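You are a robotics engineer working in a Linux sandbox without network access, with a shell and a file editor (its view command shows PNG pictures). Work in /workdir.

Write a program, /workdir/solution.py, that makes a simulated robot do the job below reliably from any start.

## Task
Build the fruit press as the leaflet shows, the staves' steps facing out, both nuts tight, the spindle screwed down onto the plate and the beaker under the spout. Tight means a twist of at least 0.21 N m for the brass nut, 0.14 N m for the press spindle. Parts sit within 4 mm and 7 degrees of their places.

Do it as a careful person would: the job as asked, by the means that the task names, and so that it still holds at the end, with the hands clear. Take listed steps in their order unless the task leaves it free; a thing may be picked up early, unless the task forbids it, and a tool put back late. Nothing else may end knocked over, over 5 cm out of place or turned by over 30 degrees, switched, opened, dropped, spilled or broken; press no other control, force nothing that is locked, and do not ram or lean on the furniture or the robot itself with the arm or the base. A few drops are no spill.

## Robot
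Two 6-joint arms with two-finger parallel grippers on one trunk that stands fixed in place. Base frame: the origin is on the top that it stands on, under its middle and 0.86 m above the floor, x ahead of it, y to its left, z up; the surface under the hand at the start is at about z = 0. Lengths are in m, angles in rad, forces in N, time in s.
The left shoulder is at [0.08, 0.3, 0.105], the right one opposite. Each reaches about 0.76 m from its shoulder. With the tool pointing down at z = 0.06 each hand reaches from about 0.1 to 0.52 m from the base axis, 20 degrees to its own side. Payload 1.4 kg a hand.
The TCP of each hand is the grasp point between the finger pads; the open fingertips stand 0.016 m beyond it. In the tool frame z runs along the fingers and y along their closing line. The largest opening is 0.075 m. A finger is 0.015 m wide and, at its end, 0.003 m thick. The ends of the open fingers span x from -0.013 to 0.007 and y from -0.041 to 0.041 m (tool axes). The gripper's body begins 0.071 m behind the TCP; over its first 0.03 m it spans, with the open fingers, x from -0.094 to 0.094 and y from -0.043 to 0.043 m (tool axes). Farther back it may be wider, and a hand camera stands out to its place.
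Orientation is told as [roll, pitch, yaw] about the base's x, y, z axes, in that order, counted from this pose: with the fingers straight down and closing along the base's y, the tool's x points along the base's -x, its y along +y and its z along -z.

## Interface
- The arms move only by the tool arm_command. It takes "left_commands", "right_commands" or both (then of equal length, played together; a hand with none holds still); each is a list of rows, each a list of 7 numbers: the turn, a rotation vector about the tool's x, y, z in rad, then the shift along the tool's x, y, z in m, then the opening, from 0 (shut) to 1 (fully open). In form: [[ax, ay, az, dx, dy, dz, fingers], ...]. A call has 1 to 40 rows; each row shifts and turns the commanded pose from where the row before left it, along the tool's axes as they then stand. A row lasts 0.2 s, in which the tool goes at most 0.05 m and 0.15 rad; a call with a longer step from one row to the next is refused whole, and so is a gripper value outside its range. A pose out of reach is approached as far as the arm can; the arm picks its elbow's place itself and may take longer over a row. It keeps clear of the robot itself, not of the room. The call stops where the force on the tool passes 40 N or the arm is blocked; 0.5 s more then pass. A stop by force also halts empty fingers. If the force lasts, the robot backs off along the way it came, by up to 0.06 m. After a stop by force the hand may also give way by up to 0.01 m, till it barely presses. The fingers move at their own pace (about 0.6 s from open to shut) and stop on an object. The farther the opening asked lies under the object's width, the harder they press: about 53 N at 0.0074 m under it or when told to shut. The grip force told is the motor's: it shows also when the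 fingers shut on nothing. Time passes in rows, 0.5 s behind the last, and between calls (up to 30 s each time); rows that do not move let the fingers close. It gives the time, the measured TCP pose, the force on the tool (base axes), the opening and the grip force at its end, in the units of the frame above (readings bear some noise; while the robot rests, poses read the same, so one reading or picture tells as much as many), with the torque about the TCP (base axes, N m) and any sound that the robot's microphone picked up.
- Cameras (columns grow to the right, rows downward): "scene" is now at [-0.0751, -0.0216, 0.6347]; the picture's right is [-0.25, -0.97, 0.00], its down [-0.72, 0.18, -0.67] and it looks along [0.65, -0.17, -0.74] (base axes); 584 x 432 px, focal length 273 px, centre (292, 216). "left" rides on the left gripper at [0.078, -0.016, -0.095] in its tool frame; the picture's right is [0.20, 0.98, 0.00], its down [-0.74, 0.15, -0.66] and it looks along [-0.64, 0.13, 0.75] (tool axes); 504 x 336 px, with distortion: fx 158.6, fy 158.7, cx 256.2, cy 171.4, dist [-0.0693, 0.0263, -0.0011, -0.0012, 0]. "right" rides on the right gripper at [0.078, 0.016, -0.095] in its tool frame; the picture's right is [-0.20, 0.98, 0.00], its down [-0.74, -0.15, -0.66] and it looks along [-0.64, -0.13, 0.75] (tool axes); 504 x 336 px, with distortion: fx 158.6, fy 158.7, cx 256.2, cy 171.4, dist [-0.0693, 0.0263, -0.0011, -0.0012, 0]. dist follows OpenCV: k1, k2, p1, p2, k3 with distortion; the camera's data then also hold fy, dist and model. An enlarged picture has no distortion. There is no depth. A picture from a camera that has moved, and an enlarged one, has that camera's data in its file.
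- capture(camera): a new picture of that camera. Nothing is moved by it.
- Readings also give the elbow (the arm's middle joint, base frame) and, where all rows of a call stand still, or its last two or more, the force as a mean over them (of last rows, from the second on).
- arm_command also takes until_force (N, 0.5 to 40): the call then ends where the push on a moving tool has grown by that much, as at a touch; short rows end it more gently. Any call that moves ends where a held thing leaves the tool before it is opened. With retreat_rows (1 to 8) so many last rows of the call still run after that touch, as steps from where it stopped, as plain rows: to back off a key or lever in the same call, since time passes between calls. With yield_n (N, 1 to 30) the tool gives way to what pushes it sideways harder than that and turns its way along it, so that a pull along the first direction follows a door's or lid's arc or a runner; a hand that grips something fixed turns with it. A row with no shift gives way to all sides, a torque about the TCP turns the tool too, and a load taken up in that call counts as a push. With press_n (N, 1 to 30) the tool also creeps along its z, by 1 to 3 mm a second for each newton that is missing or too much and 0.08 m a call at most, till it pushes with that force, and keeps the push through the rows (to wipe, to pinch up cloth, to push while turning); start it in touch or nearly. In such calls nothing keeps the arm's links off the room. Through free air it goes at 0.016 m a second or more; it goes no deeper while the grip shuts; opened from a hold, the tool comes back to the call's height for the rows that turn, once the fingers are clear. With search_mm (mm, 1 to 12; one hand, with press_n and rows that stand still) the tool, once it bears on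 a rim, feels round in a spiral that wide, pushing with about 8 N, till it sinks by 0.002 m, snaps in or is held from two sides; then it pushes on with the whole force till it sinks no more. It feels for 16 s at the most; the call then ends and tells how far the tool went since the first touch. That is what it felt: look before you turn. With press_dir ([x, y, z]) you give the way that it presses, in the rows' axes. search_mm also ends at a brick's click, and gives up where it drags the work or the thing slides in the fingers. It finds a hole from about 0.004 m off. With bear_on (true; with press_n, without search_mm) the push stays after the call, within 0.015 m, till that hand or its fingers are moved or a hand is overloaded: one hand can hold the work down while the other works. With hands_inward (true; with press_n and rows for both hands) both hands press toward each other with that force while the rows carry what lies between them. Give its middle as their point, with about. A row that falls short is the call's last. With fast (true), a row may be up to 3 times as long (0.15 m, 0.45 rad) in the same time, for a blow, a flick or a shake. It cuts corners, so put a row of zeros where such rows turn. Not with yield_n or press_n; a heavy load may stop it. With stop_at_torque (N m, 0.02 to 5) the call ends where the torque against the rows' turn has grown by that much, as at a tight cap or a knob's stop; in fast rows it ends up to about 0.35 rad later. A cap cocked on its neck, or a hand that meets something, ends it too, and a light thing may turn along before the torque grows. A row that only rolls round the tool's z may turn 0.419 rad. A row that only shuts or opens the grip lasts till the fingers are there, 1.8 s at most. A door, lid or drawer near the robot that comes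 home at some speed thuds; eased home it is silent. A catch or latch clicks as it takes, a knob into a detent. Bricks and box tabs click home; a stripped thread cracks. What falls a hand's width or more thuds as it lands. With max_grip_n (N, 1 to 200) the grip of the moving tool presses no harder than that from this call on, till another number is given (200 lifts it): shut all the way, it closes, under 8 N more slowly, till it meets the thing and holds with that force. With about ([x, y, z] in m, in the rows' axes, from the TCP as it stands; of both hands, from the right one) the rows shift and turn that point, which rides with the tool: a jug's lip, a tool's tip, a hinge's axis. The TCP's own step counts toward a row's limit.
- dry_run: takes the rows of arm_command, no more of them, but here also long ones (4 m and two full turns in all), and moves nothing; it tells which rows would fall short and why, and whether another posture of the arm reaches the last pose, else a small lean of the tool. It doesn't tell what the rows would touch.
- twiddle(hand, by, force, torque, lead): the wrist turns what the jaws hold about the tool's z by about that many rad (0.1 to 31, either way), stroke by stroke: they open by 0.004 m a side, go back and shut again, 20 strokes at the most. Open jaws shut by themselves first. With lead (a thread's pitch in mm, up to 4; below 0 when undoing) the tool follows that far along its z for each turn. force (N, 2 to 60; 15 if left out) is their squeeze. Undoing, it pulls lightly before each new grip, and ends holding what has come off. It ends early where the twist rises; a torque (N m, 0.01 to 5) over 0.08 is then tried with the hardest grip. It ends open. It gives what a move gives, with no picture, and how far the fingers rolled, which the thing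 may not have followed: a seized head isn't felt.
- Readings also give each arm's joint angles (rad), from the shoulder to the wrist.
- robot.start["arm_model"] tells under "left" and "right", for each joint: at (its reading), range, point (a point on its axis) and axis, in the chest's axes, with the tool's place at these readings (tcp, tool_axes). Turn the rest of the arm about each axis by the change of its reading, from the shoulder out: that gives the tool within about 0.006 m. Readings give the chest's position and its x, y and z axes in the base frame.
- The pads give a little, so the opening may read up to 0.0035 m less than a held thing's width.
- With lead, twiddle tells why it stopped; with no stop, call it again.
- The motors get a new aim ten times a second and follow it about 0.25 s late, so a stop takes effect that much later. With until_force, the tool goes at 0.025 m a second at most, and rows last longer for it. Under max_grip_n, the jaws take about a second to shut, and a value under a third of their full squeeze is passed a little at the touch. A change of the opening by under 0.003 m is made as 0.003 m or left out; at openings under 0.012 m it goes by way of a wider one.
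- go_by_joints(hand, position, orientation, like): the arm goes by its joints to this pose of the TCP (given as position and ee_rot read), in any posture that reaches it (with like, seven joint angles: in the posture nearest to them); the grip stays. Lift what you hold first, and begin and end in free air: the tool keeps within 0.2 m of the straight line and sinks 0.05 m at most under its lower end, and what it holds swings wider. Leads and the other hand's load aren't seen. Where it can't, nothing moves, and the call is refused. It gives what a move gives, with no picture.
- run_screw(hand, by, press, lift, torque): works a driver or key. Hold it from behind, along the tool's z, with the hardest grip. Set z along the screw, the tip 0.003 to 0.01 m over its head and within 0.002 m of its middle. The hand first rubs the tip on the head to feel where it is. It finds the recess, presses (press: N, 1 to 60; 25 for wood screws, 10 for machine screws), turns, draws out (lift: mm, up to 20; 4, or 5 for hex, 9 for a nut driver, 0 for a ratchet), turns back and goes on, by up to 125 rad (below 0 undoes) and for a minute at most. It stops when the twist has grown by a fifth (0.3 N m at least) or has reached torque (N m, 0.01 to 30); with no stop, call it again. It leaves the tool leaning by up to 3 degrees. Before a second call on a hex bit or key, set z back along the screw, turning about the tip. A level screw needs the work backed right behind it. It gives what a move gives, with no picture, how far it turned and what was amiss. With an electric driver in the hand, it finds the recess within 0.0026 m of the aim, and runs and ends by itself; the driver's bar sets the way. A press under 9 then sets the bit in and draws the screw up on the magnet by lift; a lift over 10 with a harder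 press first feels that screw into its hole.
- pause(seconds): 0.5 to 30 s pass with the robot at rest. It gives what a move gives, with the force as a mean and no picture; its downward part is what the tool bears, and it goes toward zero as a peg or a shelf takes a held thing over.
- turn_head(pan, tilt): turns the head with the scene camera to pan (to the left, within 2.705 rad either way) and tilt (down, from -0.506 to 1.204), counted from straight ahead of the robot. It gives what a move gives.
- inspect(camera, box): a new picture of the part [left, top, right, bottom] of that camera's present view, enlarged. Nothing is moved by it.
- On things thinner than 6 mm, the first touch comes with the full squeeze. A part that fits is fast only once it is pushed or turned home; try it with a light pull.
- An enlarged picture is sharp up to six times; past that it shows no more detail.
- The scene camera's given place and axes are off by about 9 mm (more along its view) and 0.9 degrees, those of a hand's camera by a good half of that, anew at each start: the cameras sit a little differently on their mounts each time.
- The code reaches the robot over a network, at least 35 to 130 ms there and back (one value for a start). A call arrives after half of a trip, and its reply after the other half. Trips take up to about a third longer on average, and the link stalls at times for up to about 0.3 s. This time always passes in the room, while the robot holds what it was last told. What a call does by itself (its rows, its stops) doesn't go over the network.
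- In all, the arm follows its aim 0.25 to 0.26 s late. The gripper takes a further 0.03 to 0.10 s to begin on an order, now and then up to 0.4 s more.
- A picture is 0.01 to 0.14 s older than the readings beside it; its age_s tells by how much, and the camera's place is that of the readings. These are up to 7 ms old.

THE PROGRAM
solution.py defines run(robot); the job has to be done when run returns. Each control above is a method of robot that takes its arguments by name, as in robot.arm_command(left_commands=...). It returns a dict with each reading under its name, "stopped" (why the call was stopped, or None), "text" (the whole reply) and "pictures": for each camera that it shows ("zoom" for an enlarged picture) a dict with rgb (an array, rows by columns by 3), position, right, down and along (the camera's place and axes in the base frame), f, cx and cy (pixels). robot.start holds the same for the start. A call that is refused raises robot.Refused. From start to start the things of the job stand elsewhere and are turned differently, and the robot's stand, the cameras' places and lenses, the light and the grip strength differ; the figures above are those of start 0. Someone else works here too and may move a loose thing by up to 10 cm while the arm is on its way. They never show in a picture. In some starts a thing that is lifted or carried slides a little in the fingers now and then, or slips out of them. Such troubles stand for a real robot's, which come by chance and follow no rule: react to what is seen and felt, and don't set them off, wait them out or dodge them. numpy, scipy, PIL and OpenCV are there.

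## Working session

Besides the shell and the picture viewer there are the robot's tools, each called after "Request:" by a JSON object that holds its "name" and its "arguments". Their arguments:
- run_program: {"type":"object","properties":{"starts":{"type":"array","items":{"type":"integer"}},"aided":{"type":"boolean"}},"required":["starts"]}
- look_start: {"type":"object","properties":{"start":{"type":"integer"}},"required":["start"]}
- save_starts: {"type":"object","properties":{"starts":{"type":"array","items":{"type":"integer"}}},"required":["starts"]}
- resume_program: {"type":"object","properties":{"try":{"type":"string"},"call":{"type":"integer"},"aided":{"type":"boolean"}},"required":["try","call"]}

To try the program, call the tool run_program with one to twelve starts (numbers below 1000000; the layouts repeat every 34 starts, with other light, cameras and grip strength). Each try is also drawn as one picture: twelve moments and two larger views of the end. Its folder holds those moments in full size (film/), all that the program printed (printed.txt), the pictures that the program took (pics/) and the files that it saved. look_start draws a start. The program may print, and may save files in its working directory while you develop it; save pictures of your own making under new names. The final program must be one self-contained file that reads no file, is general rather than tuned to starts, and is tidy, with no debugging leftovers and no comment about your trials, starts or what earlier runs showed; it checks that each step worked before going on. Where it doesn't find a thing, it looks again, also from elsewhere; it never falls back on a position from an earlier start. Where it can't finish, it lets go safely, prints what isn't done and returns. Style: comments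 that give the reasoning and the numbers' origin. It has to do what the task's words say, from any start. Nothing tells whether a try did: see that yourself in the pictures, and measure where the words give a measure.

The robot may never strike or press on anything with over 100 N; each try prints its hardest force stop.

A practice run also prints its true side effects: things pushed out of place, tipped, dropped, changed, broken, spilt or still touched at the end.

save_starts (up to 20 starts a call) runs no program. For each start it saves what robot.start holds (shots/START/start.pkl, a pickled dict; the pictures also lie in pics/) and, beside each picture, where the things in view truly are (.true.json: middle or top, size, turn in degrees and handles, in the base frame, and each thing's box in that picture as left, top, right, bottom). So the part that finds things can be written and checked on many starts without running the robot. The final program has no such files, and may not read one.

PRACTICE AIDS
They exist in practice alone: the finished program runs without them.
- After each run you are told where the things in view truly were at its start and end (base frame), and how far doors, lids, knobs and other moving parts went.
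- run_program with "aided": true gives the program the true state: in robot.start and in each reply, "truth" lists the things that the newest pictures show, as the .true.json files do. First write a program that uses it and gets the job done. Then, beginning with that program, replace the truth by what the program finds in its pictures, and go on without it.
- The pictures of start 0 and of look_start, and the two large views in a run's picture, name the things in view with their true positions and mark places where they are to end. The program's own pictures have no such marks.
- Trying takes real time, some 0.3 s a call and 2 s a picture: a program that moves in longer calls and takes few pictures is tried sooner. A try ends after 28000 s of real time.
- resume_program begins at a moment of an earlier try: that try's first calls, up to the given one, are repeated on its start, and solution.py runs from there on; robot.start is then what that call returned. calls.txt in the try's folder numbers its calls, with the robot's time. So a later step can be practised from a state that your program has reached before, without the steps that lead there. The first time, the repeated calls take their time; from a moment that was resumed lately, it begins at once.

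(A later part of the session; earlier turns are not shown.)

View /workdir/v/a.png

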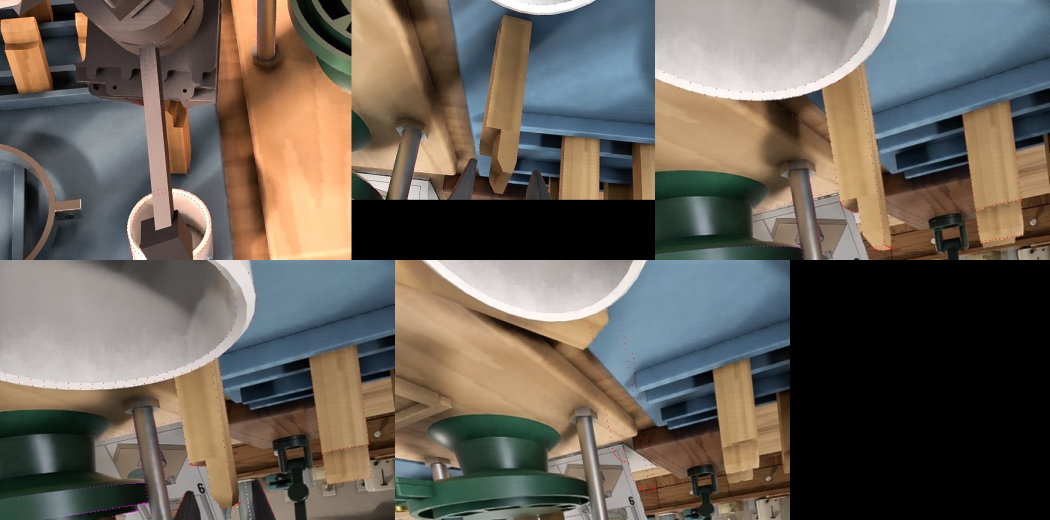

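```bash
cd /workdir && ls && wc -l src/*.py tools/*.py exp/*.py
```

```text
exp
pics
runs
shots
solution.py
src
start0
tools
v
   188 src/a_kin.py
   184 src/b_shape.py
   249 src/c_models.py
   146 src/d_view.py
   326 src/e_world.py
   170 src/f_bench.py
   198 src/g_motion.py
   194 src/h_eyes.py
   136 src/i_plan.py
   116 src/j_hands.py
   121 src/k_job.py
    50 src/kin0.py
    12 tools/an1.py
    12 tools/an2.py
    37 tools/an3.py
     8 tools/an4.py
    15 tools/an5.py
    15 tools/an6.py
    15 tools/an7.py
     9 tools/build.py
    17 tools/c10.py
   117 tools/dev.py
    25 tools/dims.py
     5 tools/ed.py
    37 tools/feas.py
    33 tools/feas2.py
    60 tools/fitdims.py
     9 tools/ld.py
    42 tools/mock.py
    12 tools/mont.py
    37 tools/off.py
    57 tools/pmodels.py
    30 tools/rect.py
    68 tools/sfm.py
    21 tools/t1.py
    27 tools/t10.py
    24 tools/t11.py
    20 tools/t12.py
    14 tools/t13.py
    24 tools/t14.py
     9 tools/t15.py
     6 tools/t16.py
    14 tools/t17.py
    14 tools/t18.py
     7 tools/t2.py
    20 tools/t3.py
     8 tools/t4.py
    29 tools/t5.py
    26 tools/t6.py
    29 tools/t7.py
     9 tools/t8.py
    17 tools/t9.py
    32 tools/watchdog.py
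    30 exp/e1.py
    52 exp/e2.py
    71 exp/e3.py
    58 exp/e4.py
    28 exp/e5.py
    71 exp/m1.py
    30 exp/m2.py
  3440 total
```

```bash
cd /workdir && cat src/a_kin.py src/b_shape.py src/c_models.py
```

```text
import collections
import functools
import itertools

import cv2
import numpy as np
from scipy.spatial import ConvexHull, cKDTree
from scipy.spatial.distance import cdist
from scipy.spatial.transform import Rotation

MM = 0.001
DEG = np.pi / 180
UP = np.array([0.0, 0.0, 1.0])
norm = np.linalg.norm
inv = np.linalg.inv


class Trouble(Exception):
    """A step could not be done; the message says which and why."""


class Stopped(Trouble):
    """The robot ended a move early."""


# ---------------------------------------------------------------- poses

def turn(vector):
    return Rotation.from_rotvec(vector).as_matrix()


def turn_of(matrix):
    return Rotation.from_matrix(matrix).as_rotvec()


def pose(rotation=np.eye(3), place=(0, 0, 0)):
    """A pose as a 4 x 4 matrix; many of them for many rotations or places."""
    T = np.zeros(np.broadcast_shapes(np.shape(rotation)[:-2], np.shape(place)[:-1]) + (4, 4))
    T[..., :3, :3], T[..., :3, 3], T[..., 3, 3] = rotation, place, 1
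    return T


def shift(x=0.0, y=0.0, z=0.0):
    return pose(place=(x, y, z))


def about(axis, angle):
    """Turn about the x, y or z axis (0, 1, 2) as a pose; one for each angle of an array."""
    T = np.zeros(np.shape(angle) + (4, 4))
    i, j = (axis + 1) % 3, (axis + 2) % 3
    T[..., axis, axis] = T[..., 3, 3] = 1
    T[..., i, i] = T[..., j, j] = np.cos(angle)
    T[..., j, i] = np.sin(angle)
    T[..., i, j] = -T[..., j, i]
    return T


def rot_x(angle):
    return about(0, angle)


def rot_y(angle):
    return about(1, angle)


def rot_z(angle):
    return about(2, angle)


def apply(T, points):
    return np.asarray(points) @ T[:3, :3].T + T[:3, 3]


def unit(v):
    return v / np.maximum(norm(v, axis=-1, keepdims=True), 1e-12)


def nudged(T, d):
    """T turned about its own origin by d[:3] and shifted by d[3:], both in the outer axes."""
    return pose(turn(d[..., :3]) @ T[:3, :3], T[:3, 3] + d[..., 3:])


def gap(A, B):
    """The nudge that takes pose A to pose B."""
    return np.r_[turn_of(B[:3, :3] @ A[:3, :3].T), B[:3, 3] - A[:3, 3]]


def lean_of(T):
    return np.arccos(np.clip(T[2, 2], -1, 1))


def yaw_of(T):
    return np.arctan2(T[1, 0] - T[0, 1], T[0, 0] + T[1, 1])


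def wrapped(angle):
    return (angle + np.pi) % (2 * np.pi) - np.pi


# ---------------------------------------------------------------- the arms' geometry

# Link lengths and joint ranges are those of robot.start["arm_model"], without its idle third joint.
SIDE = {"left": 1, "right": -1}
UPPER_ARM, FOREARM, WRIST = 0.264, (-0.06, 0.0, 0.245), 0.0742
TOOL = np.array([0.044, 0.0, 0.166])
JOINT_LOW = np.array([-2.583, -1.536, 0.035, -1.536, 0.035, -2.059])
JOINT_HIGH = np.array([3.019, 2.059, 3.054, 1.536, 3.107, 2.059])
FINGERS_DOWN = np.diag([-1.0, 1.0, -1.0, 1.0])
# Link, rough mass in kg and its place. Only the shape of the sag matters: its size is measured.
LINK_MASSES = [(1, 1.47, (0, 0, 0.13)), (2, 0.98, (-0.054, 0, 0.12)), (3, 0.47, (0, 0, 0.055)),
               (4, 0.4, (0, 0, 0.03)), (5, 0.6, (0, 0, 0.085))]


def shoulder(hand):
    return np.array([0.06, 0.3 * SIDE[hand], 0.105])


def links(hand, q, foot=None):
    """Poses of the six links and the tool; q may hold many postures."""
    s, q = SIDE[hand], np.moveaxis(np.asarray(q), -1, 0)
    steps = [(shift(*shoulder(hand)) if foot is None else foot) @ rot_z(-s * q[0]), shift(0.02) @ rot_y(q[1]),
             shift(z=UPPER_ARM) @ rot_y(q[2]), shift(*FOREARM) @ rot_y(q[3]),
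             shift(z=WRIST) @ rot_x(s * (np.pi / 2 - q[4])), rot_z(-s * q[5]), shift(*TOOL)]
    return list(itertools.accumulate(steps, np.matmul))


def forward(hand, q):
    return links(hand, q)[-1]


def inverse(hand, T):
    """The elbow-up posture for each tool pose, NaN where the arm is too short."""
    s, R = SIDE[hand], T[..., :3, :3]
    x, y, z = np.moveaxis(T[..., :3, 3] - R @ TOOL - shoulder(hand), -1, 0)
    heading = np.arctan2(y, x)
    M = rot_z(-heading)[..., :3, :3] @ R
    pitch = (np.arctan2(M[..., 0, 2], M[..., 2, 2]) + 1) % (2 * np.pi) - 1
    r, z = np.hypot(x, y) - 0.02 - WRIST * np.sin(pitch), z - WRIST * np.cos(pitch)
    a, b = UPPER_ARM, norm(FOREARM)
    cosine = (r * r + z * z - a * a - b * b) / (2 * a * b)
    bend = np.arccos(np.where(abs(cosine) < 1, cosine, np.nan))
    lift = np.arctan2(r, z) - np.arctan2(b * np.sin(bend), a + b * np.cos(bend))
    elbow = bend + np.arctan2(-FOREARM[0], FOREARM[2])
    return np.stack([-s * heading, lift, elbow, pitch - lift - elbow,
                     np.pi / 2 + s * np.arcsin(np.clip(M[..., 1, 2], -1, 1)),
                     -s * np.arctan2(M[..., 1, 0], M[..., 1, 1])], -1)


def joint_room(q):
    """How far the tightest joint is from its end; negative where out of reach."""
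    return np.nan_to_num(np.minimum(q - JOINT_LOW, JOINT_HIGH - q).min(-1), nan=-1.0)


def joint_axes(hand, frames):
    s = SIDE[hand]
    return np.array([k * F[..., :3, i] for F, i, k in zip(frames, (2, 1, 1, 1, 0, 2), (-s, 1, 1, 1, -s, -s))])


def arm_jacobian(hand, frames):
    """The tool's nudge for a turn of each joint."""
    axes = joint_axes(hand, frames)
    return np.c_[axes, np.cross(axes, frames[6][:3, 3] - np.array([F[:3, 3] for F in frames[:6]]))].T


def gravity_torques(hand, q, load=0.0):
    frames = links(hand, q)
    axes, origins = joint_axes(hand, frames), np.array([F[..., :3, 3] for F in frames[:6]])
    torques = np.zeros(axes.shape[:-1])
    for link, mass, place in LINK_MASSES + [(5, load, TOOL)]:
        arm = frames[link][..., :3, :] @ (*place, 1) - origins
        torques[:link + 1] += 9.81 * mass * (axes[..., 1] * arm[..., 0] - axes[..., 0] * arm[..., 1])[:link + 1]
    return np.moveaxis(torques, 0, -1)


def read_pose(reply, hand):
    rotation = Rotation.from_euler("xyz", reply[hand + "_ee_rot"]).as_matrix()
    return pose(rotation, reply[hand + "_position"]) @ FINGERS_DOWN


def read_joints(reply, hand):
    """The joint readings, refined by the tool's position, which is told with finer steps."""
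    q = np.delete(np.array(reply[hand + "_joint angles"], float), 2)
    frames = links(hand, q)
    J = arm_jacobian(hand, frames)[3:]
    miss = np.array(reply[hand + "_position"]) - frames[6][:3, 3]
    return q + J.T @ np.linalg.solve(J @ J.T + 0.01 * np.eye(3), miss)


# ---------------------------------------------------------------- shapes

class Hull:
    """A convex solid."""

    bore = 0.0

    def __init__(self, corners):
        self.corners = np.asarray(corners, float)
        self.planes = np.unique(ConvexHull(self.corners).equations.round(7), axis=0)
        self.low, self.high = self.corners.min(0), self.corners.max(0)

    def distance(self, points):
        return (points @ self.planes[:, :3].T + self.planes[:, 3]).max(-1)

    def hides(self, points, eye):
        """Whether the solid, less a thin skin, lies between each point and the eye."""
        a = points @ self.planes[:, :3].T + self.planes[:, 3] + 0.05 * MM
        b = self.planes[:, :3] @ eye + self.planes[:, 3] + 0.05 * MM
        t = a / np.where(a == b, 1e-12, a - b)
        return np.where(a >= b, t, 0).max(1).clip(0) < np.where(a < b, t, 1).min(1).clip(None, 1)


class Tube:
    """An upright cylinder, hollow where it has a bore."""

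    def __init__(self, radius, bore, bottom, top, at):
        self.radius, self.bore, self.at = radius, bore, np.asarray(at)
        self.low, self.high = np.r_[self.at - radius, bottom], np.r_[self.at + radius, top]
        self.corners = np.array([(*(self.at + polar(radius, a)), z) for a in range(0, 360, 15) for z in (bottom, top)])

    def distance(self, points):
        r = norm(points[:, :2] - self.at, axis=1)
        side = np.maximum(r - self.radius, self.bore - r) if self.bore else r - self.radius
        end = np.maximum(self.low[2] - points[:, 2], points[:, 2] - self.high[2])
        return np.where((side > 0) & (end > 0), np.hypot(side, end), np.maximum(side, end))

    def hides(self, points, eye):
        skin = 0.05 * MM
        ray, p = eye - points + 1e-12, points[:, :2] - self.at
        ends = np.array([self.low[2] + skin - points[:, 2], self.high[2] - skin - points[:, 2]]) / ray[:, 2]
        t0, t1 = ends.min(0).clip(0), ends.max(0).clip(None, 1)
        nearest = np.clip(-(p * ray[:, :2]).sum(1) / (ray[:, :2] ** 2).sum(1), t0, t1)
        r0, r1, least = (norm(p + t[:, None] * ray[:, :2], axis=1) for t in (t0, t1, nearest))
        return (t0 < t1) & (least < self.radius - skin) & (np.maximum(r0, r1) > self.bore + skin)


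class Balls:
    """A solid made of balls, each given by x, y, z and radius."""

    def __init__(self, balls):
        self.centres, self.radii = balls[:, :3], balls[:, 3]
        self.low, self.high = (self.centres - balls[:, 3:]).min(0), (self.centres + balls[:, 3:]).max(0)

    def distance(self, points):
        return (cdist(points, self.centres) - self.radii).min(1)

    def hides(self, points, eye):
        return self.crossed(points, eye).any(1)

    def crossed(self, points, eye):
        rays, centres = points - eye, self.centres - eye
        ahead = unit(rays) @ centres.T
        nearest = np.clip(ahead, 0, norm(rays, axis=1, keepdims=True))
        return (centres ** 2).sum(1) - 2 * ahead * nearest + nearest ** 2 < self.radii ** 2


class Shape:
    """Solids, for hiding and for clearance, and points along the edges that a camera sees.

    It is built in mm and kept in m. An edge point has a place, the piece of edge that it stands
    for, and a radius: that of a round side, whose outline depends on where it is seen from.
    """

    def __init__(self, spacing=2.5):
        self.spacing = spacing
        self.solids = []
        self.edges = np.zeros((0, 7))
        self.around = self.balls = None

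    def line(self, a, b, radius=0.0):
        a, b = np.array(a, float), np.array(b, float)
        n = int(norm(b - a) / self.spacing + 0.637) or 1
        points = a + (np.arange(n)[:, None] + 0.5) / n * (b - a)
        for r in (radius, -radius) if radius else (0.0,):
            self.edges = np.r_[self.edges, np.c_[points, np.tile(np.r_[(b - a) / n, r], (n, 1))] * MM]

    def path(self, corners, z):
        for a, b in zip(corners, corners[1:]):
            self.line((*a, z), (*b, z))

    def loop(self, corners, z):
        self.path([*corners, corners[0]], z)

    def circle(self, radius, z, at=(0, 0)):
        n = max(16, int(2 * np.pi * radius / self.spacing))
        a = np.arange(n) * 2 * np.pi / n
        x, y, step = radius * np.cos(a), radius * np.sin(a), 2 * np.pi / n
        ring = np.c_[x + at[0], y + at[1], np.full(n, z), -y * step, x * step, np.zeros((n, 2))]
        self.edges = np.r_[self.edges, ring * MM]

    def hull(self, corners):
        self.solids.append(Hull(np.array(corners) * MM))

    def prism(self, corners, bottom, top, seen=True):
        self.hull([(*c, z) for c in corners for z in (bottom, top)])
        if seen:
            self.loop(corners, top)
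            self.loop(corners, bottom)
            for c in corners:
                self.line((*c, bottom), (*c, top))

    def box(self, x0, x1, y0, y1, bottom, top, seen=True):
        self.prism([(x0, y0), (x1, y0), (x1, y1), (x0, y1)], bottom, top, seen)

    def slab(self, x0, x1, y0, y1, bottom, top, r, seen=True):
        """A box whose edges are rounded by r."""
        corners = [(x0 + r, y0 + r), (x1 - r, y0 + r), (x1 - r, y1 - r), (x0 + r, y1 - r)]
        core = np.array([(*c, z) for c in corners for z in (bottom + r, top - r)])
        self.hull(np.concatenate([core + d for d in np.r_[np.eye(3), -np.eye(3)] * r]))
        for a, b in zip(corners, corners[1:] + corners[:1]) if seen else ():
            for z in (bottom + r, top - r):
                self.line((*a, z), (*b, z), r)

    def tube(self, radius, bottom, top, bore=0.0, at=(0, 0), seen=True):
        self.solids.append(Tube(radius * MM, bore * MM, bottom * MM, top * MM, np.array(at) * MM))
        if seen:
            self.line((*at, bottom), (*at, top), radius)
            for z in (bottom, top):
                self.circle(radius, z, at)
                if bore:
                    self.circle(bore, z, at)

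    def corners(self):
        """Corners of the box around it."""
        if self.around is None:
            low, high = np.min([s.low for s in self.solids], 0), np.max([s.high for s in self.solids], 0)
            self.around = np.array(list(itertools.product(*zip(low, high))))
        return self.around

    def middle(self):
        return self.corners().mean(0)

    def radius(self):
        return norm(self.corners()[0] - self.middle())

    def skin(self):
        """Balls (x, y, z, radius) that stand for its surface while it is carried."""
        thin = self.edges[abs(self.edges[:, 6]) < 8 * MM][::3]
        corners = np.concatenate([solid.corners for solid in self.solids])
        return np.r_[np.c_[thin[:, :3], abs(thin[:, 6])], np.pad(corners, ((0, 0), (0, 1)))]

    def outline(self, eye):
        """The edge points as they lie for an eye at that place."""
        points, along, radius = self.edges[:, :3], unit(self.edges[:, 3:6]), self.edges[:, 6:]
        ray = eye - points
        ray -= along * (ray * along).sum(1, keepdims=True)
        sine = np.clip(abs(radius) / norm(ray, axis=1, keepdims=True), 0, 1)
        return points + abs(radius) * sine * unit(ray) + radius * np.sqrt(1 - sine ** 2) * np.cross(along, unit(ray))

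    def hides(self, points, eye):
        hidden = np.zeros(len(points), bool)
        if self.balls is None:
            self.balls = Balls(np.array([(*(s.low + s.high) / 2, norm(s.high - s.low) / 2) for s in self.solids]))
        for i in np.flatnonzero(self.balls.crossed(points, eye).any(0)):
            hidden |= self.solids[i].hides(points, eye)
        return hidden

    def distance(self, points, radii, reach):
        """Gap between each ball and the solids, as far as it is under reach."""
        out = np.full(len(points), reach)
        low, high = points - radii[:, None] - reach, points + radii[:, None] + reach
        for s in self.solids:
            near = np.flatnonzero(low[:, 2] < s.high[2])
            near = near[((high[near] > s.low) & (low[near] < s.high)).all(1)]
            if len(near):
                out[near] = np.minimum(out[near], s.distance(points[near]) - radii[near])
        return out


def polar(radius, degrees):
    return radius * np.cos(degrees * DEG), radius * np.sin(degrees * DEG)


# ---------------------------------------------------------------- what the things look like

# All sizes are in mm and were measured by fitting these outlines to close pictures of the parts.
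# A part's origin is the middle of its foot; the stand's is under the middle of its ring.
MAT_TOP, BOARD_TOP, RING_TOP, SLOT_FLOOR = 12.0, 18.0, 91.3, 75.2
SLOT_RADIUS, POST_Y, POST_TOP, STUD_TOP, BEAKER_X = 51.0, 93.1, 191.4, 219.0, -105.0
STAVE_HEIGHT, STEP_HEIGHT, MASH_HEIGHT, PLATE_HEIGHT = 80.0, 62.3, 62.7, 34.0
BEAM_HEIGHT, BUSH_HEIGHT, NUT_HEIGHT, HOLDER = 17.8, 24.0, 14.0, (-58.5, -85.0, 47.0)


def bowed(x, half_width=12.0, bow=1.2):
    """The four facets of a stave's outer face."""
    return [(x + bow * t * t, half_width * t) for t in (-1, -0.5, 0, 0.5, 1)]


def slot_pose(k):
    """Slot 0 is the one over the spout."""
    return rot_z(k * 36 * DEG) @ shift(-SLOT_RADIUS * MM, 0, SLOT_FLOOR * MM)


def stand_shape():
    s = Shape()
    s.tube(63.1, 71.2, RING_TOP, seen=False)
    s.tube(76.9, 71.2, 86.2, bore=72.1, seen=False)
    for radius, z in ((63.1, RING_TOP), (76.9, 86.2), (72.1, 86.2), (76.9, 71.2)):
        s.circle(radius, z)
    for k in range(10):
        mouth = [(x - SLOT_RADIUS, y, 0) for x, y in [(7.4, 12.1), (7.4, -12.1)] + bowed(-7.4, 12.1)]
        s.loop(list(apply(rot_z(k * 36 * DEG), mouth)[:, :2]), RING_TOP)
    s.tube(39, BOARD_TOP, 71.2, seen=False)
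    s.tube(53, BOARD_TOP, BOARD_TOP + 5, seen=False)
    s.box(-95.3, -74, -8.9, 8.9, 68, 70, seen=False)
    s.box(-77.6, -70.3, -36.1, 36.1, BOARD_TOP, 24.1, seen=False)
    for k in (1, -1):
        at = (0, k * POST_Y)
        s.tube(6.9, 24, POST_TOP, at=at, seen=False)
        s.line((*at, 26), (*at, POST_TOP), 6.9)
        s.circle(6.9, POST_TOP, at)
        s.tube(3.8, POST_TOP, STUD_TOP, at=at, seen=False)
        s.line((*at, POST_TOP), (*at, STUD_TOP - 2), 3.85)
        s.tube(11, BOARD_TOP, 24, at=at, seen=False)
        s.box(-95.3, -76, k * 6.0, k * 8.9, 68, 79.7, seen=False)
        s.path([(-77, k * 6.0), (-95.3, k * 6.0), (-95.3, k * 8.9), (-77, k * 8.9)], 79.7)
        guide = [(-77.6, k * 27.8), (-115, k * 27.8), (-135, k * 31.9), (-135, k * 36.1), (-70.3, k * 36.1)]
        s.prism(guide, BOARD_TOP, 24.1, seen=False)
        s.path([(-77.6, 0)] + guide + [(-70.3, 0)], 24.1)
    s.spacing = 8
    s.slab(-170, 85, -112, 112, 0, BOARD_TOP, 3)
    return s


def mat_shape(side):
    s = Shape(5)
    s.slab(-223.3, 66.4, -134.5, 134.5, 0, MAT_TOP, 2)
    if side == "left":
        for x in (-47.6, -24.5, 19.4, 42.5):
            s.box(x, x + 5.4, -118, 118, MAT_TOP, 24, seen=False)
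            s.loop([(x, -118), (x + 5.4, -118), (x + 5.4, 118), (x, 118)], 24)
        for y in (7, 66):
            s.box(-202, -91, y, y + 7, MAT_TOP, 20, seen=False)
    else:
        x, y, top = HOLDER
        s.spacing = 2.5
        s.box(x - 16.8, x + 16.8, y - 16.8, y + 16.8, MAT_TOP, top)
        s.circle(6.9, top, (x, y))
        for y in (-54, 46):
            s.box(12, 54, y, y + 8, MAT_TOP, 22, seen=False)
    return s


def stave_shape():
    """Its flat inner face looks along +x, its step along -x."""
    s = Shape()
    inner, outer, step, top = [(7.4, 11.9), (7.4, -11.9)], bowed(-7.4, 11.9), bowed(-1.3, 11.9), bowed(1.8, 11.9)
    s.prism(inner + outer, 0, STEP_HEIGHT, seen=False)
    s.hull([(*c, z) for c in inner + step for z in (10, 75.4)] + [(*c, STAVE_HEIGHT) for c in inner + top])
    s.loop(inner + top, STAVE_HEIGHT)
    s.path([step[0]] + outer + [step[-1]], STEP_HEIGHT)
    for k in (0, -1):
        s.line((*inner[k], 8), (*inner[k], STAVE_HEIGHT))
        s.line((*outer[k], 8), (*outer[k], STEP_HEIGHT))
        s.line((*step[k], STEP_HEIGHT), (*step[k], 75.4))
        s.line((*step[k], 75.4), (*top[k], STAVE_HEIGHT))
    return s


def hoop_shape():
    s = Shape()
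    s.tube(57.6, 0, 14, bore=53.2)
    for k in (1, -1):
        s.box(-3.8, 3.8, k * 57, k * 74.8, 0, 14)
    return s


def sieve_shape():
    s = Shape()
    s.tube(41.6, 0, 82, bore=38.2)
    s.tube(38.7, 0, MASH_HEIGHT, seen=False)
    s.circle(38.2, MASH_HEIGHT)
    return s


def plate_shape():
    s = Shape()
    s.tube(34.6, 0, 3, seen=False)
    s.tube(37.6, 3, 10)
    s.tube(11, 10, PLATE_HEIGHT)
    return s


def beam_shape():
    s = Shape()
    s.box(-14.2, 14.2, -108, 108, 0, BEAM_HEIGHT)
    s.tube(12.1, BEAM_HEIGHT, BUSH_HEIGHT, bore=7.4)
    for k in (1, -1):
        for z in (0, BEAM_HEIGHT):
            s.circle(4.3, z, (0, k * POST_Y))
    return s


def nut_shape():
    s = Shape(1.5)
    s.tube(14.1, 0, NUT_HEIGHT, bore=4)
    return s


def spindle_shape():
    """Its origin is its tip."""
    s = Shape()
    s.tube(5.7, 0, 69, seen=False)
    s.line((0, 0, 4), (0, 0, 69), 5.8)
    s.circle(4, 0)
    s.tube(10, 69, 74)
    lobes = [polar(20.5 if k % 3 == 2 else 25, 60 * (k // 3) + (-8, 8, 30)[k % 3]) for k in range(18)]
    s.tube(20.4, 74, 89, seen=False)
    s.prism([c for k, c in enumerate(lobes) if k % 3 < 2], 75, 85)
    return s


def beaker_shape():
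    s = Shape()
    s.tube(27, 0, 44, bore=23.8)
    s.tube(26, 0, 3, seen=False)
    return s


def surroundings_shape():
    """Room that is left to the leaflet and the other things on the bench, in the left mat's axes."""
    s = Shape()
    s.hull([(x, y, z) for x, z in ((76, 0), (232, 262), (250, 0)) for y in (-630, -192)])
    s.box(95, 700, -1200, 700, 0, 40, seen=False)
    s.box(170, 700, -200, 700, 0, 700, seen=False)
    s.box(240, 700, -1200, -200, 0, 700, seen=False)
    s.box(-230, 700, 155, 700, 0, 125, seen=False)
    s.box(-600, 700, 270, 700, 0, 60, seen=False)
    s.box(-230, 700, -1200, -712, 0, 110, seen=False)
    return s


def trunk_shape():
    """The head's pole and the arms' feet, in the base frame."""
    s = Shape()
    s.tube(45, 0, 130, seen=False)
    s.hull([(x + dx, y, z) for x, z in ((0, 0), (-80, 640)) for dx in (-25, 25) for y in (-25, 25)])
    s.box(-130, -30, -90, 90, 580, 690, seen=False)
    for k in (1, -1):
        s.box(22, 98, k * 198, k * 402, 0, 32, seen=False)
        s.tube(50, 0, 130, at=(60, k * 300), seen=False)
    return s


# A finger's sections in the tool's axes: z, x of its flared and of its straight edge,
# and y of its inner and outer face beyond half the opening.
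FINGER = np.array([(16, -6.5, 5.5, 0, 2.8), (0, -19.5, 5.5, 0, 5.5), (-10, -28, 5.5, 0.3, 7.3), (-35, -55, 6, 1.5, 17.6),
                   (-45, -75, 6.5, 2, 21.5), (-52, -95, 7, 2.5, 24), (-71, -95, 8, 3, 24)])
# The place between the pads where things are held, 6 mm from the fingertips.
PINCH = shift(z=10 * MM)


def finger_shape(side):
    s = Shape(1.0)
    for a, b in zip(FINGER, FINGER[1:]):
        s.hull([(x, side * y, z) for z, x0, x1, y0, y1 in (a, b) for x in (x0, x1) for y in (y0, y1)])
    for a, b in (((5.6, 3.1, 15), (5.5, 6.95, -8)), ((5.5, 8.85, -13), (5.5, 15.65, -30)),
                 ((5.6, 0.5, 16.35), (5.6, 1.8, 16.35)), ((-8.2, 0, 14), (-23.3, 0, -5))):
        s.line(np.multiply(a, (1, side, 1)), np.multiply(b, (1, side, 1)))
    return s


def palm_shape():
    s = Shape()
    s.box(-95, 9, -58, 58, -88, -62, seen=False)
    return s


def finger_balls():
    """Balls (x, y, z, radius) that cover the finger on the +y side; roomier away from its tip."""
    balls = []
    for z in (16, 13, 10, 7, 4, 0, -4, -8, -13, -18, -24, -30, -37, -45, -53, -62, -70):
        x0, x1, y0, y1 = (np.interp(-z, -FINGER[:, 0], column) for column in FINGER.T[1:])
        xs = np.linspace(x0, x1, int((x1 - x0) / np.interp(-z, (-16, 70), (3, 12))) + 2)
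        room = np.interp(-z, (-10, 60), (0, 4))
        balls += [(x, y1, z, room) for x in xs] + [(x, y0, z, room) for x in (*xs[:-1:2], x1)]
    return np.array(balls) * MM


FINGER_BALLS = finger_balls()
BODY_BALLS = MM * np.array([(x, y, -79, 13) for x in range(-87, 4, 15) for y in (-33, -16, 0, 16, 33)]
                           + [(-81, 0, -100, 20)] + [(-44, 0, z, 36) for z in (-110, -135, -160, -185)]
                           + [(x, 0, -120, 12) for x in range(0, 70, 14)])
# Link, place and radius of the balls that cover the rest of the arm.
ARM_BALLS = ([(1, (0, 0, z), 0.06) for z in (0.13, 0.2, 0.264)]
             + [(2, (-0.06, 0, z), 0.045) for z in (0.03, 0.08, 0.13, 0.18)]
             + [(3, (0, 0, 0), 0.055), (3, (-0.04, 0, 0.035), 0.045), (3, (-0.035, 0, WRIST), 0.042),
                (3, (-0.075, 0, WRIST), 0.043)])


def hand_balls(hand, width):
    finger = FINGER_BALLS + [0, width / 2, 0, 0]
    camera = MM * np.array([[86, -17 * SIDE[hand], -104, 23], [70, -10 * SIDE[hand], -117, 16]])
    return np.r_[finger, finger * [1, -1, 1, 1], BODY_BALLS, camera]


def arm_balls(frames):
    return np.stack([np.concatenate([frames[link][..., :3, :] @ (*place, 1),
                                     np.full(frames[0].shape[:-2] + (1,), radius)], -1)
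                     for link, place, radius in ARM_BALLS], -2)


def moved_balls(T, balls):
    """The balls for each of the poses T."""
    centres = balls[:, :3] @ np.swapaxes(T[..., :3, :3], -1, -2) + T[..., None, :3, 3]
    return np.concatenate([centres, np.broadcast_to(balls[:, 3:], centres.shape[:-1] + (1,))], -1)


def clearance(balls, obstacles, reach=0.02):
    """For each set of balls, the least gap to the bench and to obstacles, a list of (shape, pose)."""
    flat = balls.reshape(-1, 4)
    gaps = np.minimum(flat[:, 2] - flat[:, 3], reach)
    low, high = (flat[:, :3] - flat[:, 3:] - reach).T.copy(), (flat[:, :3] + flat[:, 3:] + reach).T.copy()
    for shape, T in obstacles:
        corners = apply(T, shape.corners())
        a, b = corners.min(0), corners.max(0)
        near = np.flatnonzero((low[2] < b[2]) & (low[0] < b[0]) & (high[0] > a[0]) & (low[1] < b[1]) & (high[1] > a[1]))
        if len(near):
            gaps[near] = np.minimum(gaps[near], shape.distance(apply(inv(T), flat[near, :3]), flat[near, 3], reach))
    return gaps.reshape(balls.shape[:-1]).min(-1)
```

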